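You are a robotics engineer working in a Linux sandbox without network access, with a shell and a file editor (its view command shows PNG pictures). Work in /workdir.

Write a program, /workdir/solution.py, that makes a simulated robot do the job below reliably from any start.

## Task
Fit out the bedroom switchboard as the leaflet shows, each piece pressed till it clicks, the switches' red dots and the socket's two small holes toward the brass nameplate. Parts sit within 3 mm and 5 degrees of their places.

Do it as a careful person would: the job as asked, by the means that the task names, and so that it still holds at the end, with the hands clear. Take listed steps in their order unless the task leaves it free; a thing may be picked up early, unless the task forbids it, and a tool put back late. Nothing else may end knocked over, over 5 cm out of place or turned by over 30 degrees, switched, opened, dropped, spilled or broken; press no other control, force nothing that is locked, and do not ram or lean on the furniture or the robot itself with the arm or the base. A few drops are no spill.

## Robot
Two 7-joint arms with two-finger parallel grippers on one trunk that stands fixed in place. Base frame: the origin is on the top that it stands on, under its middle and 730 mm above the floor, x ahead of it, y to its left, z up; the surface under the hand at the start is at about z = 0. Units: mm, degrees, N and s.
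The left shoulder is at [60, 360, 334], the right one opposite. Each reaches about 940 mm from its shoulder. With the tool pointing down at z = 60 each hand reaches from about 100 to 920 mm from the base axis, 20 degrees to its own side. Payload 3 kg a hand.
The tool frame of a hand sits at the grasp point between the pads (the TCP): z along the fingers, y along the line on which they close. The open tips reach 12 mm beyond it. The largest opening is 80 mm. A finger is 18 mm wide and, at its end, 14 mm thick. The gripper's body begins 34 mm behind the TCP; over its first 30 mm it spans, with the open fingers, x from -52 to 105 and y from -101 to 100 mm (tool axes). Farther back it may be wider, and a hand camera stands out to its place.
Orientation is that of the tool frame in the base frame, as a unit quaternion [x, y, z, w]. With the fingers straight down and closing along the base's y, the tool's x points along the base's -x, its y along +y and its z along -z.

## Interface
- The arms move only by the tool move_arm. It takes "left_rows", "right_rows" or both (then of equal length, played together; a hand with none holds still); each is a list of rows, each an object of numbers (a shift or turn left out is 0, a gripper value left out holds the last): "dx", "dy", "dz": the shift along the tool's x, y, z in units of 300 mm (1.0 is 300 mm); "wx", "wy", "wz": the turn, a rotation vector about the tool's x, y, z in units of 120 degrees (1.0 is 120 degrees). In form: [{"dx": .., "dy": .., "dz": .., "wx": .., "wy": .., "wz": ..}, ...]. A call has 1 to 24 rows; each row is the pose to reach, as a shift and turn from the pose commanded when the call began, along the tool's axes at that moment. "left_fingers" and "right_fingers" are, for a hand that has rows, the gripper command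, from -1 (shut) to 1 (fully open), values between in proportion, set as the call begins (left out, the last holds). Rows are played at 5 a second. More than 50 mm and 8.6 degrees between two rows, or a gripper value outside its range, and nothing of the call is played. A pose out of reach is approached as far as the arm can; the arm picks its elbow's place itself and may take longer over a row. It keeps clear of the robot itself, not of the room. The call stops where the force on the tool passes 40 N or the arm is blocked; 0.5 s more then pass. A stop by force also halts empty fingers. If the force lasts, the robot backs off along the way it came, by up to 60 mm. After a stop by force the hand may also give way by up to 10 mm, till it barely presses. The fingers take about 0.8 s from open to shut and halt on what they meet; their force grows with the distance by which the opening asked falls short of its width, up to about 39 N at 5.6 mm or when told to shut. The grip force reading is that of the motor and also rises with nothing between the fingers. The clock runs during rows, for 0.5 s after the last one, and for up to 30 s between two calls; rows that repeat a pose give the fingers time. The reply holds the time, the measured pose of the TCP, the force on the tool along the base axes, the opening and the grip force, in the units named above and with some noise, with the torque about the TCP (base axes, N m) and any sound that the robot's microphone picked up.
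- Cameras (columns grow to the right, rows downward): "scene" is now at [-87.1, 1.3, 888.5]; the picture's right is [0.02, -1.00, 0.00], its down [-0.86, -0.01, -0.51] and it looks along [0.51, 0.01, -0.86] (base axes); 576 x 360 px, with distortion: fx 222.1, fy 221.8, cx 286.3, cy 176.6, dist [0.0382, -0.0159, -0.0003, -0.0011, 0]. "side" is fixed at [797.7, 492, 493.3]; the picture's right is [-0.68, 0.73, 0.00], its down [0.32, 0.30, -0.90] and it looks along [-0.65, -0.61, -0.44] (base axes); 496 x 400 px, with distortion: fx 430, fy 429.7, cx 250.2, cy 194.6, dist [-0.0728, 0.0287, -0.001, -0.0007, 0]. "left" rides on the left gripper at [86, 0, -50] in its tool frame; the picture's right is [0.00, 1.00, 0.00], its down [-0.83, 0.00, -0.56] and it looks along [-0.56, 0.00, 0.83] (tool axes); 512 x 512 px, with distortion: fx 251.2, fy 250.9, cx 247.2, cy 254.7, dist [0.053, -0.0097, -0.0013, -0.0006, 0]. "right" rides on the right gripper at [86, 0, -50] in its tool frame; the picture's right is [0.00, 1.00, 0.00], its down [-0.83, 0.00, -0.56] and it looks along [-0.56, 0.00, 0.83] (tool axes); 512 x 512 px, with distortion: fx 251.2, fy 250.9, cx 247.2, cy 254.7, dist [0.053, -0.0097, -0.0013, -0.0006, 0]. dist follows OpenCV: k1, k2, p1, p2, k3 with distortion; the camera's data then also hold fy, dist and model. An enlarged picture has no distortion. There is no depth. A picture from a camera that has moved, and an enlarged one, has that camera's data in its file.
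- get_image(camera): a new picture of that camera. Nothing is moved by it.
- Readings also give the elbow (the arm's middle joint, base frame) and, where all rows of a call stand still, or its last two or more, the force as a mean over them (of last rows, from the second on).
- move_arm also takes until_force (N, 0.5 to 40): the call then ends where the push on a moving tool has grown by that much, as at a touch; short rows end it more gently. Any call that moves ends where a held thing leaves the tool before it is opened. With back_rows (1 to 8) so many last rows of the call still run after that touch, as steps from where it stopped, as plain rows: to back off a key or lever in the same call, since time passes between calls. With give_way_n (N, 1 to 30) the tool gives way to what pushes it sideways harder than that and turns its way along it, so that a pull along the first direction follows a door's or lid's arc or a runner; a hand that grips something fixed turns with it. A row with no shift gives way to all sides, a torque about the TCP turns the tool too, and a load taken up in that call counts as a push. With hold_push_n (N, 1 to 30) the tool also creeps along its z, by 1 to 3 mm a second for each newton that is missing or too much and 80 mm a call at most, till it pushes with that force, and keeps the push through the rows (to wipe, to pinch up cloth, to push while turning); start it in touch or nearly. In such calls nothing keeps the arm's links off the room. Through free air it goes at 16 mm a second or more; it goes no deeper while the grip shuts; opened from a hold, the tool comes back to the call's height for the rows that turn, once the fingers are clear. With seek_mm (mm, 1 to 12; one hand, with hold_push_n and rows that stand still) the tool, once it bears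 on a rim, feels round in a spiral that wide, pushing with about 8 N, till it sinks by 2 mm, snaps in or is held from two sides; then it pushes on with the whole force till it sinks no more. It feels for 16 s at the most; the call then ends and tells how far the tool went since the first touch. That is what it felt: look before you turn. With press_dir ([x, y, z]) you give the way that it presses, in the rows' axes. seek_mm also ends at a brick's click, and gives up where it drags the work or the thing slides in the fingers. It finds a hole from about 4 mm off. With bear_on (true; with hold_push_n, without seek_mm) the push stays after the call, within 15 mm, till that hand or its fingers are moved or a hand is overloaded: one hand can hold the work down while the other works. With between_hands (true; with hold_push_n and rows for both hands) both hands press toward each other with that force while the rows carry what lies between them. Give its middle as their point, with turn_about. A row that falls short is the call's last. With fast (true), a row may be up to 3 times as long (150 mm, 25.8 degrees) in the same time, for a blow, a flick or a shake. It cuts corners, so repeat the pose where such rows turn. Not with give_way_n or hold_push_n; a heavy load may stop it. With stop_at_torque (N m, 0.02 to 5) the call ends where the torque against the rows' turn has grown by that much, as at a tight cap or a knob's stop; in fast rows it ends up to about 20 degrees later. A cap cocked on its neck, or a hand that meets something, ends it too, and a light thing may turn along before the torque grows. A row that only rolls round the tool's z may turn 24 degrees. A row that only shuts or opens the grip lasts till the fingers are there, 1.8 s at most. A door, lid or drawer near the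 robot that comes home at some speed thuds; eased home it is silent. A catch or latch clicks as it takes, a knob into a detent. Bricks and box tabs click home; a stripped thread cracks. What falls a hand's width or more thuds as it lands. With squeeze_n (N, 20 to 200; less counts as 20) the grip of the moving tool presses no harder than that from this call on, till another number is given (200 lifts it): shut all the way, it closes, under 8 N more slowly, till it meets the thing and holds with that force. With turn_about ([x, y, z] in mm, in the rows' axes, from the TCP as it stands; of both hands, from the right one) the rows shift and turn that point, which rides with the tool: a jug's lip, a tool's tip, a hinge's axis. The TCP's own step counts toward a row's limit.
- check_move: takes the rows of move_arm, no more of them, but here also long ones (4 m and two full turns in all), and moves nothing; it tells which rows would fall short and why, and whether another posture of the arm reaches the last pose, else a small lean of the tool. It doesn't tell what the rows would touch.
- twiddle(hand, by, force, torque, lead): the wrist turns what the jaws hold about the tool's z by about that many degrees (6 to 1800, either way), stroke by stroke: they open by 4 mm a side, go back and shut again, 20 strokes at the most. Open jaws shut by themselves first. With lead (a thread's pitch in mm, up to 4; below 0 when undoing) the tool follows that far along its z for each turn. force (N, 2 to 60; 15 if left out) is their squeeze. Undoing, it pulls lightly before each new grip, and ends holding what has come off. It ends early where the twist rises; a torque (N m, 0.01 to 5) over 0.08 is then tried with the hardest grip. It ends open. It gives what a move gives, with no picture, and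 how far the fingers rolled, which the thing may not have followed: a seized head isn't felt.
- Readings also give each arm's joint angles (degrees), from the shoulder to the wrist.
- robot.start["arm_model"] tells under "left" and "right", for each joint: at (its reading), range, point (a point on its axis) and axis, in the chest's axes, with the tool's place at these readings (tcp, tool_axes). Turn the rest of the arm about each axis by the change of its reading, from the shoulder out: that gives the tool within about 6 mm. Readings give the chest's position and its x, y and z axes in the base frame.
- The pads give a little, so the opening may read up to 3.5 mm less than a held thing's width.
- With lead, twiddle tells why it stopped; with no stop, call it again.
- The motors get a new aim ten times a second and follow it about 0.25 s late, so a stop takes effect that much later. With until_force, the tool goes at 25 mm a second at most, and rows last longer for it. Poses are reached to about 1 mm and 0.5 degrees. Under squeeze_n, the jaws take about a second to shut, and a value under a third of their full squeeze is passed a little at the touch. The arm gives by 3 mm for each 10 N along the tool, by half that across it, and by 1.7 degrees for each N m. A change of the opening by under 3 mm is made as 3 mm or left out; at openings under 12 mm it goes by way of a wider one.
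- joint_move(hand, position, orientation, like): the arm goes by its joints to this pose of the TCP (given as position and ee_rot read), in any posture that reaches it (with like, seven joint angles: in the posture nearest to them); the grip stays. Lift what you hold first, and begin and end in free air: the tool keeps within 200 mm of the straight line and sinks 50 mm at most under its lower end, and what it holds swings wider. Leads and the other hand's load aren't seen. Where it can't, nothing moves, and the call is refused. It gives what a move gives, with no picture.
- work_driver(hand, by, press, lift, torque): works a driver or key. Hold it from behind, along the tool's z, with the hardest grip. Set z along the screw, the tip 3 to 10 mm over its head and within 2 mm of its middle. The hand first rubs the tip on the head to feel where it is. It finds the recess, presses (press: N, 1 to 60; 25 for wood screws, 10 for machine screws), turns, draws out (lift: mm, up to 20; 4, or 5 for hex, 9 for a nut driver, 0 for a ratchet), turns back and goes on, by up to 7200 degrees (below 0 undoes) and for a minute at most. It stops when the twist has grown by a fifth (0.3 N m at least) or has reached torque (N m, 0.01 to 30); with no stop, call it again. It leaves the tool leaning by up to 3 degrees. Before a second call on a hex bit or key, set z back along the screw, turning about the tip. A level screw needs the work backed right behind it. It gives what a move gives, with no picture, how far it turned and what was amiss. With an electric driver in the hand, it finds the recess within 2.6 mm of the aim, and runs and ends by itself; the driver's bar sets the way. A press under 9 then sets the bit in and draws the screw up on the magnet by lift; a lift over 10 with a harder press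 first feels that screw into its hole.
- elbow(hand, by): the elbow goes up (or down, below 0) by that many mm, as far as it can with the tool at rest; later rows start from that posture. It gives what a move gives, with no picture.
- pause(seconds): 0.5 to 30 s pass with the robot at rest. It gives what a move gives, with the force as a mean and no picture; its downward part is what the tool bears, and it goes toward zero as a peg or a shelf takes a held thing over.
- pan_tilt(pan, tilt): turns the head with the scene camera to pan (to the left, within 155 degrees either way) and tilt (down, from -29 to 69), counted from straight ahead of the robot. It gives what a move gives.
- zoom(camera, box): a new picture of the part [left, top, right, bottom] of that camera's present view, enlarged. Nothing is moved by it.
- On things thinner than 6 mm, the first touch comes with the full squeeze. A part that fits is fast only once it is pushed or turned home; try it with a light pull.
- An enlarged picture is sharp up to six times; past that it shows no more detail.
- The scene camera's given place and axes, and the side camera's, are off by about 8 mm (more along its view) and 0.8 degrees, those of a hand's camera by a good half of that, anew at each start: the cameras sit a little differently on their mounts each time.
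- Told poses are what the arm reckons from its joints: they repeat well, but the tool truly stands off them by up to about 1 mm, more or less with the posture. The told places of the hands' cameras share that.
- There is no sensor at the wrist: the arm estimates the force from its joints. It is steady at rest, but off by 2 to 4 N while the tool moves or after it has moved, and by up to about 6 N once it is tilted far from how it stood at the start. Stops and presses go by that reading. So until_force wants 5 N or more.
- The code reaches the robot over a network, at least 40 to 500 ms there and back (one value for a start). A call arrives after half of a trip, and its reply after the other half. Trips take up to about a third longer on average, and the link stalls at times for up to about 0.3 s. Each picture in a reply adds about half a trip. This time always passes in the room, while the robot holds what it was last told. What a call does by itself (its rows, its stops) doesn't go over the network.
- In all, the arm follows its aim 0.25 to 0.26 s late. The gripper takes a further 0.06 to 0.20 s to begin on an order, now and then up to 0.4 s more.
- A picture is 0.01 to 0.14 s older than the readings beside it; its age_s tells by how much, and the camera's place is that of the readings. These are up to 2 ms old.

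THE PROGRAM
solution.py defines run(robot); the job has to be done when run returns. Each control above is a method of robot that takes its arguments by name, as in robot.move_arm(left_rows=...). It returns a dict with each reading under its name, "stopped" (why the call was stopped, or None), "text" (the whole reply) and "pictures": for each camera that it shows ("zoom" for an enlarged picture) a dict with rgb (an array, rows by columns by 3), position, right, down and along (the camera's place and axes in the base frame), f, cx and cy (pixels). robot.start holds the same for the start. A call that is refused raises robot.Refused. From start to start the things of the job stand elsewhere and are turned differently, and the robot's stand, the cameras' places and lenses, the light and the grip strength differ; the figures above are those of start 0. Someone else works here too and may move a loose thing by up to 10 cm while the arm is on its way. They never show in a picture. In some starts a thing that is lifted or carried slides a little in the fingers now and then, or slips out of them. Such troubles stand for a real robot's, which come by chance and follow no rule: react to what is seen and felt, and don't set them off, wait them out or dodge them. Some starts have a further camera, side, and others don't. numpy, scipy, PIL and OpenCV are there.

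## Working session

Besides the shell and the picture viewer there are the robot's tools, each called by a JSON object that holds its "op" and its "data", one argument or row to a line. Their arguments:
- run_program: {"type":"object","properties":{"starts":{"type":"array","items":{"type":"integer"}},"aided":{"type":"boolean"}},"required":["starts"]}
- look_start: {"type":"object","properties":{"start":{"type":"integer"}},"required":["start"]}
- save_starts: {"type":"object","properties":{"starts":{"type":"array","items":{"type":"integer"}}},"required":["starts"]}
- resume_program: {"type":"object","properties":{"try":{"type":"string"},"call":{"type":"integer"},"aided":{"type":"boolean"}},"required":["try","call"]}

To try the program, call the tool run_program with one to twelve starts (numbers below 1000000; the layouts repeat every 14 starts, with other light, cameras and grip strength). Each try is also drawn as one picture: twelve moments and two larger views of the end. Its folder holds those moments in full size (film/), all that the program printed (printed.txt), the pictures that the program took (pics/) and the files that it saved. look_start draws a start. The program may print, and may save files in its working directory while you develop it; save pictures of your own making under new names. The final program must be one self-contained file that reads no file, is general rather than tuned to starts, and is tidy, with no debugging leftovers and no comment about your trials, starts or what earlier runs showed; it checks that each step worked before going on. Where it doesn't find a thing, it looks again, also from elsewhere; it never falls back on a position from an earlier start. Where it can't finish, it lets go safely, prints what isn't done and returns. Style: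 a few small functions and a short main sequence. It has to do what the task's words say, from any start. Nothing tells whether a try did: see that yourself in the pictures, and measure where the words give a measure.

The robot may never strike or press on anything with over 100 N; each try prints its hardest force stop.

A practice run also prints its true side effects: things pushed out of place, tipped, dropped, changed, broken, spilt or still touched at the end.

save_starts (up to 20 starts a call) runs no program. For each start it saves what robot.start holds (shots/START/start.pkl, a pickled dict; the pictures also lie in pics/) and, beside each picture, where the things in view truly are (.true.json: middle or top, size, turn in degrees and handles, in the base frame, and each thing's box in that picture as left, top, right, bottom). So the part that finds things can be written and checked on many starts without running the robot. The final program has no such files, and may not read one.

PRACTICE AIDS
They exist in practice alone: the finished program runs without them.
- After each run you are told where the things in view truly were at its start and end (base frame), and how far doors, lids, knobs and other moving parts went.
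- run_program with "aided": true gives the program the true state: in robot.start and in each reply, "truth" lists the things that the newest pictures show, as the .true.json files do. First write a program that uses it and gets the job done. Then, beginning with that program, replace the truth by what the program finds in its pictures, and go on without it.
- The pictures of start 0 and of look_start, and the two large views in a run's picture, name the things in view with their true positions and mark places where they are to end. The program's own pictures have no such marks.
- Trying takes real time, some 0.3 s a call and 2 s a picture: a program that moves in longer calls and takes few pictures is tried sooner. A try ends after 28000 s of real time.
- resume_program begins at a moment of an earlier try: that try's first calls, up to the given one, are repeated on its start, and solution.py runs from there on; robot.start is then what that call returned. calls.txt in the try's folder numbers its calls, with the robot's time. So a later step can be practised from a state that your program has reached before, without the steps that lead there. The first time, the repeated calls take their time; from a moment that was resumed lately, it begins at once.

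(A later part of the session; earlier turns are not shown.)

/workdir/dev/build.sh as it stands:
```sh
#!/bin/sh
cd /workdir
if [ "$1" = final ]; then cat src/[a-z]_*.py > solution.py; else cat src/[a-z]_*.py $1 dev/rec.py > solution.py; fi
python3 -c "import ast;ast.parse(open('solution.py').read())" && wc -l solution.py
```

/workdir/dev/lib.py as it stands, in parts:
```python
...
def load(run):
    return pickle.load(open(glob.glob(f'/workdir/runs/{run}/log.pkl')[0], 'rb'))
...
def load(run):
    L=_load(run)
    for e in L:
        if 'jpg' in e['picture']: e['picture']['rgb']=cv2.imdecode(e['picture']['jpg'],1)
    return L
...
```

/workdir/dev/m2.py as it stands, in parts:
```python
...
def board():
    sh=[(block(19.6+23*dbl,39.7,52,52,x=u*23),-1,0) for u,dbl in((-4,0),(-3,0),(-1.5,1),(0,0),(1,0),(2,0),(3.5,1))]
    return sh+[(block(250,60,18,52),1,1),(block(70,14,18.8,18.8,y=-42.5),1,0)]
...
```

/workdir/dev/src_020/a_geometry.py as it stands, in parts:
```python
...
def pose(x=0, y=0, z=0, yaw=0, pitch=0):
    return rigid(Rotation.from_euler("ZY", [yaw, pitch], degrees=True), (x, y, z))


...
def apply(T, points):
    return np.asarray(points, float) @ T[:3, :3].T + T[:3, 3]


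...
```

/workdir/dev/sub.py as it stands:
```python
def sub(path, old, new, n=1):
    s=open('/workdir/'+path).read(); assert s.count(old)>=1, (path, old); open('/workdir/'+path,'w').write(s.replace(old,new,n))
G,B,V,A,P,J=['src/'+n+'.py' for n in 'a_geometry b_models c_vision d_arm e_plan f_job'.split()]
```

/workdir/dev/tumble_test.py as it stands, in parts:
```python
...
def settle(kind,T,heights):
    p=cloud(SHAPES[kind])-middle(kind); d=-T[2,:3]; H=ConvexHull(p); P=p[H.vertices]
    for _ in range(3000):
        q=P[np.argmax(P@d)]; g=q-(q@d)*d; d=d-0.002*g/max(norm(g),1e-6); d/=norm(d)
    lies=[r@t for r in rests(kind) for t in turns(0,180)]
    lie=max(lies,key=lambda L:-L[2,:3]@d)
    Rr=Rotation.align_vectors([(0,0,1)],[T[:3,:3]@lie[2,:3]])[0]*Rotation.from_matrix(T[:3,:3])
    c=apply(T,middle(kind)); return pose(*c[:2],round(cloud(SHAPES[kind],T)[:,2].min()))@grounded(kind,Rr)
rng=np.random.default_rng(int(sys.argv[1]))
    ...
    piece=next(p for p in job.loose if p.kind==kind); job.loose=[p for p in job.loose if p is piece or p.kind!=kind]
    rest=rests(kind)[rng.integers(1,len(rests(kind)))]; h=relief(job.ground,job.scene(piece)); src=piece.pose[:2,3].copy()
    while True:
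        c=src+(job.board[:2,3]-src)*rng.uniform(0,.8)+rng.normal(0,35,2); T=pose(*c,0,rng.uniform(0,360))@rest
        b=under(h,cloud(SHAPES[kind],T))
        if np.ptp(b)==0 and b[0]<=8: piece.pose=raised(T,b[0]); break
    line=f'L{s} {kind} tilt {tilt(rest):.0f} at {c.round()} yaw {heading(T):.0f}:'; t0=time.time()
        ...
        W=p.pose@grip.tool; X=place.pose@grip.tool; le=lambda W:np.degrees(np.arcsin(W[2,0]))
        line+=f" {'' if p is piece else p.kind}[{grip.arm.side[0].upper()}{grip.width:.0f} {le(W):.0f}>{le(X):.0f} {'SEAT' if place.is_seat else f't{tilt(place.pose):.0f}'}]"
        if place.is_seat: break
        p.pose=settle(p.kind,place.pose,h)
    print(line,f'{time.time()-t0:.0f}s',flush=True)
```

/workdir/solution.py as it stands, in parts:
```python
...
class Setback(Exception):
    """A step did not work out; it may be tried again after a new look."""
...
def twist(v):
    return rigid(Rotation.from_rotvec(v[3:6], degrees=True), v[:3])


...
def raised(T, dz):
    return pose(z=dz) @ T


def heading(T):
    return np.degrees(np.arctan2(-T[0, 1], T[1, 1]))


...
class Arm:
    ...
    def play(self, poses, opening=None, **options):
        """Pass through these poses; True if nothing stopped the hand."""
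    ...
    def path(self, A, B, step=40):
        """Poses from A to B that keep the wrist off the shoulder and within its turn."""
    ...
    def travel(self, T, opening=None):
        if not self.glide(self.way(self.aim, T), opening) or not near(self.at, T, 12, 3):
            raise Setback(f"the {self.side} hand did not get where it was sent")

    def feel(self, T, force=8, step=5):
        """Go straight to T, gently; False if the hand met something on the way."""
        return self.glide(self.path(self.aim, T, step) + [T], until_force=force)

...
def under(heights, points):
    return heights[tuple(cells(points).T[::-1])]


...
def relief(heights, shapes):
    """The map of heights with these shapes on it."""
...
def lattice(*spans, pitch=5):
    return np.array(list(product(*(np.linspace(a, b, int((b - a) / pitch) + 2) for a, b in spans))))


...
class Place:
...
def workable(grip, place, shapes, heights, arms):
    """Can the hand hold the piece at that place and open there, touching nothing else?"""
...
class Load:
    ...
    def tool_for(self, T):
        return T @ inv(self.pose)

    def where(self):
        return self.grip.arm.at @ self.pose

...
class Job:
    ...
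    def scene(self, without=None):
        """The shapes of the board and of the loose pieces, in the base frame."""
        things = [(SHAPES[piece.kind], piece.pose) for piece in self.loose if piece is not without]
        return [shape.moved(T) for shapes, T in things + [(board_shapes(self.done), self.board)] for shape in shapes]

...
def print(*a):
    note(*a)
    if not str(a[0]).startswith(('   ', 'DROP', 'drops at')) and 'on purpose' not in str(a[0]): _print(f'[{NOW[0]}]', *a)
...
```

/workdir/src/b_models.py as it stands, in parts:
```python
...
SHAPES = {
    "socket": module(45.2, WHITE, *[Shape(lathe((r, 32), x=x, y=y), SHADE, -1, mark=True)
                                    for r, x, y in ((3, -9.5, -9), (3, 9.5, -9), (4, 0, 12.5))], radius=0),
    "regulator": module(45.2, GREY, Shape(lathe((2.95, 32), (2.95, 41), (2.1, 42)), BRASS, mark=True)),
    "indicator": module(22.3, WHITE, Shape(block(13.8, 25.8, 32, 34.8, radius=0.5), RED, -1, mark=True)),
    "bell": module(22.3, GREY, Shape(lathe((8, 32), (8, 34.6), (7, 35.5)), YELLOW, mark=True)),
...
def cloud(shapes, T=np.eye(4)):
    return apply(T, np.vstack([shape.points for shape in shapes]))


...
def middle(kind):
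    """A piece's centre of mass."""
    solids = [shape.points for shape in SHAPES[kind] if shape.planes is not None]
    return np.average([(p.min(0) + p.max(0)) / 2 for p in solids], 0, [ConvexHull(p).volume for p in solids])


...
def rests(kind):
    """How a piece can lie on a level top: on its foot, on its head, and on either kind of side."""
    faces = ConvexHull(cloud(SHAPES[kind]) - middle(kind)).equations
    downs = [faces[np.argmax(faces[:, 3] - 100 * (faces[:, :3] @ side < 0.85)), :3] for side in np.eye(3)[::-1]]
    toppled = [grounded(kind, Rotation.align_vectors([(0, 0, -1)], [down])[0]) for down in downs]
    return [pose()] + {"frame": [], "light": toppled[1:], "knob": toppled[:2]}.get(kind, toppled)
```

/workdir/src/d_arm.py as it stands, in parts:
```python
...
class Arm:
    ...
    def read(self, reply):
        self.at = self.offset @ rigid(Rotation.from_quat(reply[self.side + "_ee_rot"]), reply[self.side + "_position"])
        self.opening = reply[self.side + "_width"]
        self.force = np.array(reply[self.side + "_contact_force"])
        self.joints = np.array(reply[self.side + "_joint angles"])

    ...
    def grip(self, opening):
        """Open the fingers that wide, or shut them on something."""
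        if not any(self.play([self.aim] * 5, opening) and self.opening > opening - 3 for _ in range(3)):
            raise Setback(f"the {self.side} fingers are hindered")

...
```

```bash
cd /workdir; python3 - <<'EOF'
exec(open('/workdir/dev/sub.py').read())
T='dev/tumble_test.py'
sub(T,"rest=rests(kind)[rng.integers(1,len(rests(kind)))];","rest=rests(kind)[rng.integers(kind=='light',len(rests(kind)))];")
sub(T,"c=src+(job.board[:2,3]-src)*rng.uniform(0,.8)+rng.normal(0,35,2);","c=src+(job.board[:2,3]-src)*rng.uniform(0,.3)+rng.uniform(-100,100,2);")
sub(T,"if np.ptp(b)==0 and b[0]<=8:","if np.ptp(b)==0 and b[0]<=8 and norm(abs(c)-(50,360))>120:")
sub(T,"""        line+=f" {'' if p is piece""","""        line+=' ROUGH'*grip.rough
        line+=f" {'' if p is piece""")
sub(T,"""        p.pose=settle(p.kind,place.pose,h)
""","""        p.pose=settle(p.kind,place.pose,h)
        if grip.rough:
            c=apply(p.pose,middle(p.kind)); y=X[:3,1]
            opts=[pose(*c,a)@pose(*-c)@p.pose for a in range(-45,46)]
            p.pose=min(opts,key=lambda Q:np.ptp(cloud(SHAPES[p.kind],Q)@y))
""")
EOF
(python3 dev/plan_test.py "[0,3,7,12]" > /tmp/p.txt 2>&1 &) ; timeout 560 python3 dev/tumble_test.py 5 30; cat /tmp/p.txt
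```

```text
L9 light tilt 88 at [ 298. -364.] yaw -9: [L36 -5>-5 t88] [L36 43>-45 SEAT] 9s
L11 regulator tilt 84 at [315. 251.] yaw 82: [R45 2>2 t84] [R45 54>-30 t0] [L45 -0>-0 SEAT] 15s
L7 light tilt 101 at [ 427. -533.] yaw -179: [R24 4>4 t101] [L24 56>-38 t8] [R36 -0>-0 SEAT] 8s
L12 bell tilt 180 at [248. 277.] yaw -72: [L22 45>-30 t105] [R22 -2>-2 t80] [R22 50>-30 t0] [L45 7>7 SEAT] 8s
L11 indicator tilt 0 at [445. 208.] yaw -23: [L45 -0>-0 SEAT] 0s
L4 indicator tilt 80 at [300. 263.] yaw 39: [R22 -2>-2 t80] [R22 50>-30 t0] [L45 -0>-0 SEAT] 6s
L2 switch tilt 84 at [314. 244.] yaw -139: [R45 -17>53 t15] [L45 -0>-0 SEAT] 2s
L8 regulator tilt 84 at [309. 169.] yaw 55: [L45 39>-38 t8] [L45 -0>-0 SEAT] 6s
L5 knob tilt 180 at [ 249. -398.] yaw -15: [R30 37>-30 t112] [L30 45>-30 t105] [R30 -0>-0 t90] [R30 45>-23 t23] [L30 -0>-0 SEAT] 41s
L11 knob tilt 0 at [ 327. -367.] yaw -4: [L30 -7>-7 SEAT] 0s
L8 regulator tilt 84 at [267. 180.] yaw -51: [R45 -32>52 t0] [L45 -0>-0 SEAT] 5s
L11 indicator tilt 180 at [314. 205.] yaw -95: [L22 -8>53 t120] [R22 50>-30 t0] [L45 -0>-0 SEAT] 8s
L8 switch tilt 0 at [104.  24.] yaw 54: [L45 15>15 t0] [L45 -0>-0 SEAT] 0s
L9 bell tilt 0 at [119. 131.] yaw -144: [R45 7>7 SEAT] 0s
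L1 light tilt 101 at [ 379. -242.] yaw -77: [R24 56>-38 t8] [R36 -0>-0 SEAT] 3s
L4 switch tilt 84 at [251. 240.] yaw -63: [L45 47>-38 t0] [R45 -0>-0 SEAT] 2s
L5 indicator tilt 80 at [388. 207.] yaw 114: ROUGH [L32 -0>-0 t80] [L22 -20>52 t8] [L45 -0>-0 SEAT] 4s
L12 switch tilt 171 at [115. 233.] yaw -8: FAIL(no hand can get at the switch) 1s
L0 light tilt 101 at [ 365. -330.] yaw -97: [R24 4>4 t101] [L24 56>-38 t8] [R36 -0>-0 SEAT] 9s
L0 switch tilt 80 at [350. 146.] yaw 89: [R22 50>-30 t0] [L45 -0>-0 t0] [L45 -0>-0 SEAT] 3s
L5 switch tilt 171 at [303. 167.] yaw 164: [R22 -21>52 t98] [L22 50>-30 t0] [L45 -0>-0 t0] [L45 -0>-0 SEAT] 9s
L9 socket tilt 180 at [242.  98.] yaw 0: ROUGH [R45 -0>-0 t180] [L45 -22>53 t105] [R45 50>-30 t0] [L45 -0>-0 SEAT] 11s
L7 socket tilt 0 at [252. 224.] yaw 116: [R45 -0>-0 SEAT] 0s
L3 light tilt 101 at [ 302. -314.] yaw -64: [R24 56>-30 t15] [L36 -0>-0 SEAT] 5s
L10 switch tilt 171 at [172. 308.] yaw -29: FAIL(no hand can get at the switch) 1s
L5 knob tilt 180 at [ 251. -441.] yaw 9: [R30 45>-30 t105] [R30 -0>-0 t90] [R30 45>-23 t23] [L30 -0>-0 SEAT] 23s
L12 regulator tilt 84 at [264. 329.] yaw 41: [L45 -32>52 t0] [R45 -0>-0 SEAT] 4s
L12 knob tilt 180 at [ 183. -253.] yaw 90: [R30 45>-30 t105] [R30 -0>-0 t90] [R30 45>-30 t15] [R30 -0>-0 SEAT] 15s
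L9 light tilt 88 at [ 389. -404.] yaw 120: [R36 2>2 t88] [L36 43>-45 SEAT] 4s
L13 socket tilt 180 at [315. 389.] yaw 121: [R45 7>7 t180] [L45 -22>53 t105] [R45 50>-30 t0] [L45 -0>-0 SEAT] 16s
0 n=10: soc:R-0/-0>-1 reg:L-90/-0>-91 ind:L-90/-0>-91 bel~:R90/-0>89 bel:L-91/-0>-91 swi:L-90/-0>-91 swi~:R90/-0>-1 swi:L-1/-0>-91 swi~:Rn-180/-15>179 swi:L-91/-0>-91 fra:L-176/-0x28>-91 kno:R-26/30>59 lig:R4/-0>-1 6s
3 n=10: soc:R1/-0>11 reg:L-89/7>-79 ind:L-89/-0>-79 bel~:R91/-0>-169 bel:L11/-0>-79 swi:L-89/-0>-79 swi~:R91/-0>11 swi:L11/-0>-79 swi~:Rn-179/-23>-169 swi:L-79/-0>-79 fra:L-172/-0x28>101 kno:R-22/22>71 lig:R8/-0>11 5s
7 n=10: soc:R-0/-0>9 reg:L-90/-0>-81 ind:L-90/-0>-81 bel~:R90/-0>99 bel:L-81/-0>-81 swi:L-90/-0>-81 swi~:R90/-0>9 swi:L9/-0>-81 swi~:Rn-180/-15>-171 swi:L-81/-0>-81 fra:L175/-0x28>99 kno:R-5/30>69 lig:R-5/-0>9 5s
12 n=10: soc:R-2/-0>-5 reg:R-2/-0>-5 ind:R88/-0>85 bel~:Rn178/-30>175 bel:L-95/-0>-95 swi:L-92/-0>-95 swi~:Rn178/-7>-5 swi:L-95/-0>-95 swi~:Ln-2/45>-5 swi:L-95/-0>-95 fra:L-6/-0x-28>-95 kno:L174/-7>115 lig:L-6/-0>-5 4s
```

```bash
cd /workdir; cat > dev/drop.py <<'EOF'

# ---- forced drops (development only)
DROPS = {}
_pick0 = Job.pick
def _pick(self, piece, grip, place):
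    if 'rng' not in DROPS:
        DROPS['rng'] = rng = np.random.default_rng(int(abs(self.board[0, 3] * 1000 + self.board[1, 3] * 77)))
        DROPS['steps'] = {int(rng.choice([7, 7, 7, 7, 7, 8, 8, 8, 9, 0, 2, 4]))}
        print('drops at', DROPS['steps'])
    rng, origin = DROPS['rng'], piece.pose
    if not _pick0(self, piece, grip, place): return False
    if self.done in DROPS['steps']:
        DROPS['steps'].remove(self.done); arm = grip.arm
        if piece.kind == 'frame' and rng.random() < 0.5:
            h = relief(self.ground * 0, self.scene())
            for _ in range(200):
                a = rng.uniform(0, 2 * np.pi); c = origin[:3, 3]
                T = pose(*c + rng.uniform(50, 100) * np.array([np.cos(a), np.sin(a), 0]), rng.uniform(-30, 30)) @ pose(*-c) @ origin
                if not under(h, apply(T, lattice((-130, 130), (-35, 35), (0, 0)))).any() and workable(grip, Place(T), SHAPES['frame'], relief(self.ground, self.scene()), self.arms): break
            arm.travel(self.load.tool_for(raised(T, 25))); arm.feel(self.load.tool_for(raised(T, -16)), 6, 2)
            print('DROP (moved) frame', self.load.where()[:3, 3], heading(T))
            arm.play([arm.aim] * 5, 76); arm.play(arm.path(arm.aim, raised(arm.aim, 60))); arm.play([arm.aim] * 6, 0)
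            raise Setback('dropped on purpose')
        way = arm.way(arm.aim, self.load.tool_for(raised(place.pose, 45)))
        k = 3 if rng.random() < 0.8 else int(rng.integers(3, max(4, len(way) - 2)))
        sway = 2 if piece.kind == 'frame' else 6
        tw = twist(np.r_[0, 0, 0, rng.uniform(-sway, sway, 2), 0])
        arm.play(way[:k] + [way[k - 1] @ tw])
        print('DROP', piece.kind, arm.at[:3, 3], f'row {k} of {len(way)}')
        more = [T @ tw for T in way[k:k + 3]]
        arm.play(more + more[-1:] * 3, grip.width + 14); arm.play([arm.aim] * 6, 0)
        raise Setback('dropped on purpose')
    return True
Job.pick = _pick
EOF
dev/build.sh dev/drop.py; python3 -m pyflakes solution.py 2>/dev/null | head
```

```text
1395 solution.py
```

{"op": "run_program", "data": {
  "starts": [44,45,46,47,48,49,50,51,52,53,54,55],
  "aided": true
}}

```text
start 44: the program ran to its end; ended at 2142 s after 859 calls; force stops 0; side effects: none; picture: runs/021_start44/film.png
truly, at the start (base frame, mm): empty switchboard middle [220.0, 18.0, 26.0], turned -99.0 degrees; indicator module middle [378.0, 339.0, 26.0], turned -92.0 degrees; bell module middle [207.0, 305.0, 26.0], turned -92.0 degrees; socket module middle [294.0, 352.0, 24.0], turned -92.0 degrees; regulator module middle [290.0, 252.0, 29.0], turned -92.0 degrees; switch module middle [209.0, 375.0, 27.0], turned -92.0 degrees; switch module middle [205.0, 235.0, 27.0], turned 88.0 degrees; switch module middle [375.0, 259.0, 27.0], turned -92.0 degrees; cover frame middle [340.0, -232.0, 21.0], turned -3.0 degrees; fan knob middle [275.0, -323.0, 17.0], turned -93.0 degrees; night light middle [419.0, -332.0, 45.0], turned -93.0 degrees; switchboard leaflet middle [595.0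, 21.0, 133.0], turned -91.0 degrees; module board middle [292.0, 302.0, 4.0], turned -92.0 degrees
truly, at the end (base frame, mm): empty switchboard middle [220.0, 17.0, 26.0], turned -99.0 degrees; indicator module middle [234.0, 108.0, 50.0], turned -98.0 degrees; bell module middle [216.0, -6.0, 50.0], turned -98.0 degrees; socket module middle [225.0, 51.0, 48.0], turned -99.0 degrees; regulator module middle [207.0, -63.0, 53.0], turned -99.0 degrees; switch module middle [220.0, 17.0, 51.0], turned -98.0 degrees; switch module middle [230.0, 85.0, 51.0], turned -99.0 degrees; switch module middle [480.0, 187.0, 11.0], turned -1.0 degrees; cover frame middle [340.0, -232.0, 21.0], turned -3.0 degrees; fan knob middle [275.0, -323.0, 17.0], turned -93.0 degrees; night light middle [419.0, -332.0, 45.0], turned -93.0 degrees
[350] Setback: no switch was found.
[399] Setback: no switch was found.
[450] Setback: no switch was found.
[500] Setback: no switch was found.
[550] Setback: no switch was found.
[600] Setback: no switch was found.
[651] Setback: no switch was found.
[706] Setback: no switch was found.
[755] Setback: no switch was found.
[804] Setback: no switch was found.
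[858] Setback: no switch was found.
[859] Not fitted: switch, frame, knob, light.
[859] views 391 sim 2142s real 3665s cpu 736s

start 45: the program ran to its end; ended at 1071 s after 606 calls; force stops 0; side effects: none; picture: runs/021_start45/film.png
truly, at the start (base frame, mm): empty switchboard middle [202.0, -78.0, 26.0], turned -79.0 degrees; indicator module middle [374.0, 255.0, 26.0], turned -89.0 degrees; bell module middle [205.0, 211.0, 26.0], turned -89.0 degrees; socket module middle [289.0, 263.0, 24.0], turned -89.0 degrees; regulator module middle [291.0, 163.0, 29.0], turned -89.0 degrees; switch module middle [203.0, 280.0, 27.0], turned -89.0 degrees; switch module middle [207.0, 141.0, 27.0], turned 91.0 degrees; switch module middle [376.0, 175.0, 27.0], turned -89.0 degrees; cover frame middle [315.0, -336.0, 21.0], turned 8.0 degrees; fan knob middle [269.0, -438.0, 17.0], turned -82.0 degrees; night light middle [413.0, -418.0, 45.0], turned -82.0 degrees; switchboard leaflet middle [584.0, -76.0, 133.0], turned -90.0 degrees; cover board middle [321.0, -380.0, 13.0], turned -82.0 degrees
truly, at the end (base frame, mm): empty switchboard middle [203.0, -78.0, 26.0], turned -79.0 degrees; indicator module middle [185.0, 13.0, 50.0], turned 101.0 degrees; bell module middle [208.0, -100.0, 50.0], turned 101.0 degrees; socket module middle [196.0, -44.0, 48.0], turned -79.0 degrees; regulator module middle [219.0, -157.0, 53.0], turned 101.0 degrees; switch module middle [212.0, -123.0, 51.0], turned -79.0 degrees; switch module middle [203.0, -78.0, 51.0], turned -79.0 degrees; switch module middle [190.0, -10.0, 51.0], turned -79.0 degrees; cover frame middle [203.0, -78.0, 57.0], turned -79.0 degrees; fan knob middle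 [219.0, -157.0, 73.0], turned 55.0 degrees; night light middle [187.0, -45.0, 83.0], turned 101.0 degrees; cover board middle [321.0, -380.0, 13.0], turned -82.0 degrees
[57] Setback: the right hand did not get where it was sent.
[138] Setback: the left hand did not get where it was sent.
[404] Setback: the right hand did not get where it was sent.
[606] The switchboard is fitted out.
[606] views 174 sim 1071s real 2053s cpu 106s

start 46: the program ran to its end; ended at 1103 s after 572 calls; force stops 0; side effects: none; picture: runs/021_start46/film.png
truly, at the start (base frame, mm): empty switchboard middle [202.0, -70.0, 26.0], turned -91.0 degrees; indicator module middle [381.0, 284.0, 26.0], turned -90.0 degrees; bell module middle [211.0, 245.0, 26.0], turned -90.0 degrees; socket module middle [296.0, 294.0, 24.0], turned -90.0 degrees; regulator module middle [296.0, 194.0, 29.0], turned -90.0 degrees; switch module middle [211.0, 315.0, 27.0], turned -90.0 degrees; switch module middle [210.0, 175.0, 27.0], turned 90.0 degrees; switch module middle [381.0, 204.0, 27.0], turned -90.0 degrees; cover frame middle [318.0, -340.0, 21.0], turned -2.0 degrees; fan knob middle [255.0, -433.0, 17.0], turned -92.0 degrees; night light middle [400.0, -438.0, 45.0], turned -92.0 degrees; switchboard leaflet middle [590.0, -52.0, 133.0], turned -91.0 degrees; cover board middle [317.0, -385.0, 13.0], turned -92.0 degrees; module board middle [296.0, 244.0, 4.0], turned -90.0 degrees
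truly, at the end (base frame, mm): empty switchboard middle [202.0, -70.0, 26.0], turned -91.0 degrees; indicator module middle [204.0, 22.0, 50.0], turned -91.0 degrees; bell module middle [202.0, -93.0, 50.0], turned -91.0 degrees; socket module middle [202.0, -35.0, 48.0], turned -91.0 degrees; regulator module middle [200.0, -150.0, 53.0], turned -91.0 degrees; switch module middle [201.0, -116.0, 51.0], turned -91.0 degrees; switch module middle [202.0, -70.0, 51.0], turned -91.0 degrees; switch module middle [203.0, -1.0, 51.0], turned -91.0 degrees; cover frame middle [202.0, -70.0, 57.0], turned 88.0 degrees; fan knob middle [200.0, -150.0, 73.0], turned -119.0 degrees; night light middle [193.0, -35.0, 83.0], turned 89.0 degrees; cover board middle [317.0, -385.0, 13.0], turned -92.0 degrees
[190] Setback: the indicator is not where it was.
[572] The switchboard is fitted out.
[572] views 176 sim 1103s real 2112s cpu 103s

start 47: the program ran to its end; ended at 1339 s after 616 calls; force stops 2, the hardest at 42 N; side effects: none; picture: runs/021_start47/film.png
truly, at the start (base frame, mm): empty switchboard middle [207.0, -88.0, 26.0], turned -90.0 degrees; indicator module middle [367.0, 252.0, 26.0], turned -86.0 degrees; bell module middle [200.0, 200.0, 26.0], turned -86.0 degrees; socket module middle [281.0, 256.0, 24.0], turned -86.0 degrees; regulator module middle [288.0, 156.0, 29.0], turned -86.0 degrees; switch module middle [195.0, 270.0, 27.0], turned -86.0 degrees; switch module middle [205.0, 130.0, 27.0], turned 94.0 degrees; switch module middle [372.0, 172.0, 27.0], turned -86.0 degrees; cover frame middle [316.0, -351.0, 21.0], turned -8.0 degrees; fan knob middle [243.0, -436.0, 17.0], turned -98.0 degrees; night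 light middle [387.0, -457.0, 45.0], turned -98.0 degrees; switchboard leaflet middle [554.0, -4.0, 133.0], turned -85.0 degrees; cover board middle [310.0, -395.0, 13.0], turned -98.0 degrees; module board middle [285.0, 206.0, 4.0], turned -86.0 degrees
truly, at the end (base frame, mm): empty switchboard middle [198.0, -104.0, 26.0], turned -88.0 degrees; indicator module middle [195.0, -12.0, 50.0], turned 92.0 degrees; bell module middle [199.0, -127.0, 50.0], turned 92.0 degrees; socket module middle [197.0, -70.0, 48.0], turned -88.0 degrees; regulator module middle [201.0, -185.0, 53.0], turned -88.0 degrees; switch module middle [200.0, -150.0, 51.0], turned -88.0 degrees; switch module middle [198.0, -104.0, 51.0], turned -87.0 degrees; switch module middle [196.0, -35.0, 51.0], turned -88.0 degrees; cover frame middle [198.0, -104.0, 57.0], turned 92.0 degrees; fan knob middle [201.0, -185.0, 73.0], turned 178.0 degrees; night light middle [188.0, -70.0, 83.0], turned 92.0 degrees; cover board middle [310.0, -396.0, 13.0], turned -98.0 degrees
[183] Setback: no indicator was found.
[544] Setback: the light did not click home.
[616] The switchboard is fitted out.
[616] views 217 sim 1338s real 2532s cpu 269s

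start 48: the program ran to its end; ended at 707 s after 386 calls; force stops 0; side effects: none; picture: runs/021_start48/film.png
truly, at the start (base frame, mm): empty switchboard middle [217.0, -129.0, 26.0], turned -80.0 degrees; indicator module middle [365.0, 240.0, 26.0], turned -81.0 degrees; bell module middle [204.0, 174.0, 26.0], turned -81.0 degrees; socket module middle [280.0, 236.0, 24.0], turned -81.0 degrees; regulator module middle [295.0, 138.0, 29.0], turned -81.0 degrees; switch module middle [193.0, 243.0, 27.0], turned -81.0 degrees; switch module middle [215.0, 105.0, 27.0], turned 99.0 degrees; switch module middle [378.0, 161.0, 27.0], turned -81.0 degrees; cover frame middle [299.0, -395.0, 21.0], turned 8.0 degrees; fan knob middle [253.0, -498.0, 17.0], turned -82.0 degrees; night light middle [396.0, -477.0, 45.0], turned -82.0 degrees; switchboard leaflet middle [585.0, -205.0, 133.0], turned -87.0 degrees; cover board middle [305.0, -440.0, 13.0], turned -82.0 degrees; module board middle [288.0, 187.0, 4.0], turned -81.0 degrees
truly, at the end (base frame, mm): empty switchboard middle [217.0, -128.0, 26.0], turned -80.0 degrees; indicator module middle [201.0, -37.0, 50.0], turned 100.0 degrees; bell module middle [221.0, -150.0, 50.0], turned -80.0 degrees; socket module middle [211.0, -94.0, 48.0], turned -80.0 degrees; regulator module middle [230.0, -207.0, 53.0], turned 100.0 degrees; switch module middle [225.0, -173.0, 51.0], turned -80.0 degrees; switch module middle [217.0, -128.0, 51.0], turned -80.0 degrees; switch module middle [205.0, -60.0, 51.0], turned -80.0 degrees; cover frame middle [217.0, -128.0, 57.0], turned -80.0 degrees; fan knob middle [230.0, -207.0, 73.0], turned -12.0 degrees; night light middle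 [202.0, -95.0, 83.0], turned -80.0 degrees; cover board middle [305.0, -440.0, 13.0], turned -82.0 degrees
[386] The switchboard is fitted out.
[386] views 109 sim 707s real 1484s cpu 107s

start 49: the program ran to its end; ended at 986 s after 579 calls; force stops 0; side effects: none; picture: runs/021_start49/film.png
truly, at the start (base frame, mm): empty switchboard middle [209.0, -86.0, 26.0], turned -81.0 degrees; indicator module middle [380.0, 245.0, 26.0], turned -90.0 degrees; bell module middle [210.0, 205.0, 26.0], turned -90.0 degrees; socket module middle [295.0, 255.0, 24.0], turned -90.0 degrees; regulator module middle [295.0, 155.0, 29.0], turned -90.0 degrees; switch module middle [210.0, 275.0, 27.0], turned -90.0 degrees; switch module middle [210.0, 135.0, 27.0], turned 90.0 degrees; switch module middle [380.0, 165.0, 27.0], turned -90.0 degrees; cover frame middle [310.0, -332.0, 21.0], turned -6.0 degrees; fan knob middle [242.0, -421.0, 17.0], turned -96.0 degrees; night light middle [386.0, -435.0, 45.0], turned -96.0 degrees; switchboard leaflet middle [584.0, -112.0, 133.0], turned -89.0 degrees; cover board middle [306.0, -377.0, 13.0], turned -96.0 degrees
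truly, at the end (base frame, mm): empty switchboard middle [208.0, -85.0, 26.0], turned -81.0 degrees; indicator module middle [194.0, 6.0, 50.0], turned -81.0 degrees; bell module middle [211.0, -107.0, 51.0], turned 99.0 degrees; socket module middle [203.0, -50.0, 48.0], turned -81.0 degrees; regulator module middle [220.0, -164.0, 53.0], turned 99.0 degrees; switch module middle [215.0, -130.0, 51.0], turned -81.0 degrees; switch module middle [208.0, -85.0, 52.0], turned -81.0 degrees; switch module middle [198.0, -16.0, 52.0], turned -81.0 degrees; cover frame middle [208.0, -85.0, 57.0], turned -81.0 degrees; fan knob middle [220.0, -164.0, 73.0], turned -172.0 degrees; night light middle [194.0, -51.0, 84.0], turned 99.0 degrees; cover board middle [306.0, -377.0, 13.0], turned -95.0 degrees
[132] Setback: the left hand did not get where it was sent.
[172] Setback: the left hand did not get where it was sent.
[219] Setback: the right hand did not get where it was sent.
[579] The switchboard is fitted out.
[579] views 177 sim 986s real 1929s cpu 101s

start 50: the program ran to its end; ended at 907 s after 511 calls; force stops 0; side effects: none; picture: runs/021_start50/film.png
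truly, at the start (base frame, mm): empty switchboard middle [214.0, -74.0, 26.0], turned -89.0 degrees; indicator module middle [373.0, 272.0, 26.0], turned -91.0 degrees; bell module middle [202.0, 237.0, 26.0], turned -91.0 degrees; socket module middle [288.0, 284.0, 24.0], turned -91.0 degrees; regulator module middle [286.0, 184.0, 29.0], turned -91.0 degrees; switch module middle [204.0, 306.0, 27.0], turned -91.0 degrees; switch module middle [200.0, 167.0, 27.0], turned 89.0 degrees; switch module middle [371.0, 192.0, 27.0], turned -91.0 degrees; cover frame middle [329.0, -332.0, 21.0], turned -15.0 degrees; fan knob middle [247.0, -409.0, 17.0], turned -105.0 degrees; night light middle [387.0, -445.0, 45.0], turned -105.0 degrees; switchboard leaflet middle [590.0, -77.0, 133.0], turned -90.0 degrees; cover board middle [318.0, -376.0, 13.0], turned -105.0 degrees
truly, at the end (base frame, mm): empty switchboard middle [213.0, -74.0, 26.0], turned -89.0 degrees; indicator module middle [212.0, 18.0, 50.0], turned -89.0 degrees; bell module middle [214.0, -97.0, 50.0], turned -89.0 degrees; socket module middle [213.0, -39.0, 48.0], turned -89.0 degrees; regulator module middle [215.0, -154.0, 53.0], turned 91.0 degrees; switch module middle [214.0, -120.0, 51.0], turned -89.0 degrees; switch module middle [214.0, -74.0, 51.0], turned -89.0 degrees; switch module middle [213.0, -5.0, 52.0], turned -89.0 degrees; cover frame middle [213.0, -74.0, 57.0], turned 91.0 degrees; fan knob middle [215.0, -154.0, 73.0], turned 17.0 degrees; night light middle [204.0, -39.0, 83.0], turned 91.0 degrees; cover board middle [318.0, -376.0, 13.0], turned -104.0 degrees
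[199] Setback: the indicator is not where it was.
[511] The switchboard is fitted out.
[511] views 147 sim 907s real 1854s cpu 123s

start 51: the program ran to its end; ended at 942 s after 471 calls; force stops 0; side effects: none; picture: runs/021_start51/film.png
truly, at the start (base frame, mm): empty switchboard middle [201.0, -74.0, 26.0], turned -93.0 degrees; indicator module middle [380.0, 245.0, 26.0], turned -90.0 degrees; bell module middle [210.0, 205.0, 26.0], turned -90.0 degrees; socket module middle [295.0, 255.0, 24.0], turned -90.0 degrees; regulator module middle [295.0, 155.0, 29.0], turned -90.0 degrees; switch module middle [210.0, 275.0, 27.0], turned -90.0 degrees; switch module middle [210.0, 135.0, 27.0], turned 90.0 degrees; switch module middle [380.0, 165.0, 27.0], turned -90.0 degrees; cover frame middle [299.0, -326.0, 21.0], turned 2.0 degrees; fan knob middle [243.0, -423.0, 17.0], turned -88.0 degrees; night light middle [388.0, -418.0, 45.0], turned -88.0 degrees; switchboard leaflet middle [566.0, 39.0, 133.0], turned -94.0 degrees; cover board middle [301.0, -371.0, 13.0], turned -88.0 degrees; module board middle [295.0, 205.0, 4.0], turned -90.0 degrees
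truly, at the end (base frame, mm): empty switchboard middle [202.0, -76.0, 26.0], turned -94.0 degrees; indicator module middle [208.0, 16.0, 50.0], turned -93.0 degrees; bell module middle [201.0, -99.0, 50.0], turned 86.0 degrees; socket module middle [204.0, -41.0, 48.0], turned -94.0 degrees; regulator module middle [197.0, -156.0, 53.0], turned 86.0 degrees; switch module middle [200.0, -122.0, 51.0], turned -93.0 degrees; switch module middle [202.0, -76.0, 52.0], turned -93.0 degrees; switch module middle [207.0, -7.0, 51.0], turned -94.0 degrees; cover frame middle [202.0, -76.0, 57.0], turned 87.0 degrees; fan knob middle [197.0, -156.0, 73.0], turned 32.0 degrees; night light middle [195.0, -40.0, 83.0], turned 86.0 degrees; cover board middle [301.0, -371.0, 13.0], turned -88.0 degrees
[283] Setback: the switch is not where it was.
[471] The switchboard is fitted out.
[471] views 126 sim 942s real 1851s cpu 94s

start 52: the program ran to its end; ended at 1073 s after 565 calls; force stops 0; side effects: none; picture: runs/021_start52/film.png
truly, at the start (base frame, mm): empty switchboard middle [216.0, -18.0, 26.0], turned -91.0 degrees; indicator module middle [362.0, 324.0, 26.0], turned -82.0 degrees; bell module middle [199.0, 262.0, 26.0], turned -82.0 degrees; socket module middle [276.0, 323.0, 24.0], turned -82.0 degrees; regulator module middle [289.0, 223.0, 29.0], turned -82.0 degrees; switch module middle [189.0, 331.0, 27.0], turned -82.0 degrees; switch module middle [208.0, 192.0, 27.0], turned 98.0 degrees; switch module middle [372.0, 244.0, 27.0], turned -82.0 degrees; cover frame middle [334.0, -254.0, 21.0], turned -8.0 degrees; fan knob middle [260.0, -339.0, 17.0], turned -98.0 degrees; night light middle [404.0, -361.0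, 45.0], turned -98.0 degrees; switchboard leaflet middle [590.0, -30.0, 133.0], turned -90.0 degrees; cover board middle [327.0, -299.0, 13.0], turned -98.0 degrees; module board middle [283.0, 273.0, 4.0], turned -82.0 degrees
truly, at the end (base frame, mm): empty switchboard middle [216.0, -15.0, 26.0], turned -91.0 degrees; indicator module middle [218.0, 77.0, 50.0], turned -91.0 degrees; bell module middle [216.0, -38.0, 50.0], turned -91.0 degrees; socket module middle [216.0, 19.0, 48.0], turned -91.0 degrees; regulator module middle [214.0, -96.0, 53.0], turned 89.0 degrees; switch module middle [215.0, -61.0, 51.0], turned -91.0 degrees; switch module middle [216.0, -15.0, 51.0], turned -91.0 degrees; switch module middle [217.0, 54.0, 51.0], turned -91.0 degrees; cover frame middle [216.0, -15.0, 57.0], turned 89.0 degrees; fan knob middle [214.0, -96.0, 73.0], turned 170.0 degrees; night light middle [208.0, 20.0, 83.0], turned -91.0 degrees
[86] Setback: the right hand did not get where it was sent.
[458] Setback: the light has slid too far in the fingers.
[565] The switchboard is fitted out.
[565] views 164 sim 1073s real 2114s cpu 127s

start 53: the program ran to its end; ended at 1971 s after 789 calls; force stops 0; side effects: none; picture: runs/021_start53/film.png
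truly, at the start (base frame, mm): empty switchboard middle [208.0, -68.0, 26.0], turned -92.0 degrees; indicator module middle [373.0, 265.0, 26.0], turned -94.0 degrees; bell module middle [200.0, 238.0, 26.0], turned -94.0 degrees; socket module middle [289.0, 281.0, 24.0], turned -94.0 degrees; regulator module middle [281.0, 182.0, 29.0], turned -94.0 degrees; switch module middle [206.0, 308.0, 27.0], turned -94.0 degrees; switch module middle [195.0, 168.0, 27.0], turned 86.0 degrees; switch module middle [367.0, 185.0, 27.0], turned -94.0 degrees; cover frame middle [299.0, -332.0, 21.0], turned 9.0 degrees; fan knob middle [255.0, -435.0, 17.0], turned -81.0 degrees; night light middle [398.0, -412.0, 45.0], turned -81.0 degrees; switchboard leaflet middle [594.0, -75.0, 133.0], turned -91.0 degrees; cover board middle [306.0, -376.0, 13.0], turned -81.0 degrees; module board middle [285.0, 231.0, 4.0], turned -94.0 degrees
truly, at the end (base frame, mm): empty switchboard middle [208.0, -70.0, 26.0], turned -92.0 degrees; indicator module middle [210.0, 22.0, 50.0], turned -91.0 degrees; bell module middle [207.0, -93.0, 50.0], turned -91.0 degrees; socket module middle [209.0, -36.0, 48.0], turned -92.0 degrees; regulator module middle [205.0, -151.0, 53.0], turned 88.0 degrees; switch module middle [607.0, 216.0, 11.0], turned 57.0 degrees; switch module middle [208.0, -70.0, 51.0], turned -92.0 degrees; switch module middle [210.0, -1.0, 51.0], turned -92.0 degrees; cover frame middle [299.0, -332.0, 21.0], turned 9.0 degrees; fan knob middle [255.0, -435.0, 17.0], turned -81.0 degrees; night light middle [398.0, -412.0, 45.0], turned -81.0 degrees; cover board middle [306.0, -376.0, 13.0], turned -81.0 degrees
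[56] Setback: the right hand did not get where it was sent.
[266] Setback: the switch is not where it was.
[300] Setback: the right hand did not get where it was sent.
[351] Setback: no switch was found.
[409] Setback: no switch was found.
[463] Setback: no switch was found.
[515] Setback: no switch was found.
[572] Setback: no switch was found.
[626] Setback: no switch was found.
[679] Setback: no switch was found.
[732] Setback: no switch was found.
[787] Setback: no switch was found.
[789] Not fitted: switch, frame, knob, light.
[789] views 369 sim 1971s real 3399s cpu 603s

start 54: the program ran to its end; ended at 1371 s after 676 calls; force stops 0; side effects: none; picture: runs/021_start54/film.png
truly, at the start (base frame, mm): empty switchboard middle [220.0, 17.0, 26.0], turned -95.0 degrees; indicator module middle [379.0, 335.0, 26.0], turned -92.0 degrees; bell module middle [208.0, 300.0, 26.0], turned -92.0 degrees; socket module middle [294.0, 348.0, 24.0], turned -92.0 degrees; regulator module middle [292.0, 248.0, 29.0], turned -92.0 degrees; switch module middle [210.0, 370.0, 27.0], turned -92.0 degrees; switch module middle [206.0, 230.0, 27.0], turned 88.0 degrees; switch module middle [377.0, 255.0, 27.0], turned -92.0 degrees; cover frame middle [304.0, -230.0, 21.0], turned -6.0 degrees; fan knob middle [234.0, -318.0, 17.0], turned -96.0 degrees; night light middle [379.0, -333.0, 45.0], turned -96.0 degrees; switchboard leaflet middle [589.0, 28.0, 133.0], turned -91.0 degrees; module board middle [293.0, 298.0, 4.0], turned -92.0 degrees; cover board middle [299.0, -274.0, 13.0], turned -96.0 degrees
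truly, at the end (base frame, mm): empty switchboard middle [219.0, 17.0, 26.0], turned -95.0 degrees; indicator module middle [227.0, 109.0, 50.0], turned -95.0 degrees; bell module middle [218.0, -6.0, 50.0], turned -95.0 degrees; socket module middle [222.0, 52.0, 48.0], turned -95.0 degrees; regulator module middle [213.0, -63.0, 53.0], turned -95.0 degrees; switch module middle [220.0, 17.0, 51.0], turned -94.0 degrees; switch module middle [226.0, 86.0, 51.0], turned -95.0 degrees; switch module middle [216.0, -29.0, 51.0], turned -95.0 degrees; cover frame middle [219.0, 17.0, 57.0], turned 85.0 degrees; fan knob middle [213.0, -63.0, 73.0], turned 15.0 degrees; night light middle [214.0, 52.0, 83.0], turned 85.0 degrees
[333] Setback: no switch was found.
[356] Setback: no hand can get at the switch.
[407] Setback: no switch was found.
[442] Setback: no hand can get at the switch.
[478] Setback: no hand can get at the switch.
[676] The switchboard is fitted out.
[676] views 242 sim 1371s real 2599s cpu 337s

start 55: the program ran to its end; ended at 831 s after 473 calls; force stops 1, the hardest at 147 N; side effects: none; picture: runs/021_start55/film.png
truly, at the start (base frame, mm): empty switchboard middle [216.0, 21.0, 26.0], turned -101.0 degrees; indicator module middle [373.0, 368.0, 26.0], turned -86.0 degrees; bell module middle [206.0, 316.0, 26.0], turned -86.0 degrees; socket module middle [287.0, 372.0, 24.0], turned -86.0 degrees; regulator module middle [294.0, 272.0, 29.0], turned -86.0 degrees; switch module middle [201.0, 386.0, 27.0], turned -86.0 degrees; switch module middle [211.0, 246.0, 27.0], turned 94.0 degrees; switch module middle [378.0, 288.0, 27.0], turned -86.0 degrees; cover frame middle [313.0, -223.0, 21.0],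 turned 1.0 degrees; fan knob middle [254.0, -318.0, 17.0], turned -89.0 degrees; night light middle [399.0, -317.0, 45.0], turned -89.0 degrees; switchboard leaflet middle [570.0, 6.0, 133.0], turned -90.0 degrees; module board middle [291.0, 322.0, 4.0], turned -86.0 degrees
truly, at the end (base frame, mm): empty switchboard middle [214.0, 20.0, 26.0], turned -101.0 degrees; indicator module middle [232.0, 110.0, 50.0], turned 79.0 degrees; bell module middle [210.0, -2.0, 50.0], turned 79.0 degrees; socket module middle [221.0, 54.0, 48.0], turned -101.0 degrees; regulator module middle [199.0, -59.0, 53.0], turned -100.0 degrees; switch module middle [206.0, -25.0, 51.0], turned -101.0 degrees; switch module middle [215.0, 20.0, 51.0], turned -101.0 degrees; switch module middle [227.0, 88.0, 51.0], turned -101.0 degrees; cover frame middle [214.0, 21.0, 58.0], turned -101.0 degrees; fan knob middle [199.0, -59.0, 73.0], turned 169.0 degrees; night light middle [212.0, 55.0, 83.0], turned 79.0 degrees; module board middle [291.0, 322.0, 4.0], turned -86.0 degrees
[97] Setback: the socket is not where it was.
[473] The switchboard is fitted out.
[473] views 138 sim 831s real 1692s cpu 76s
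```

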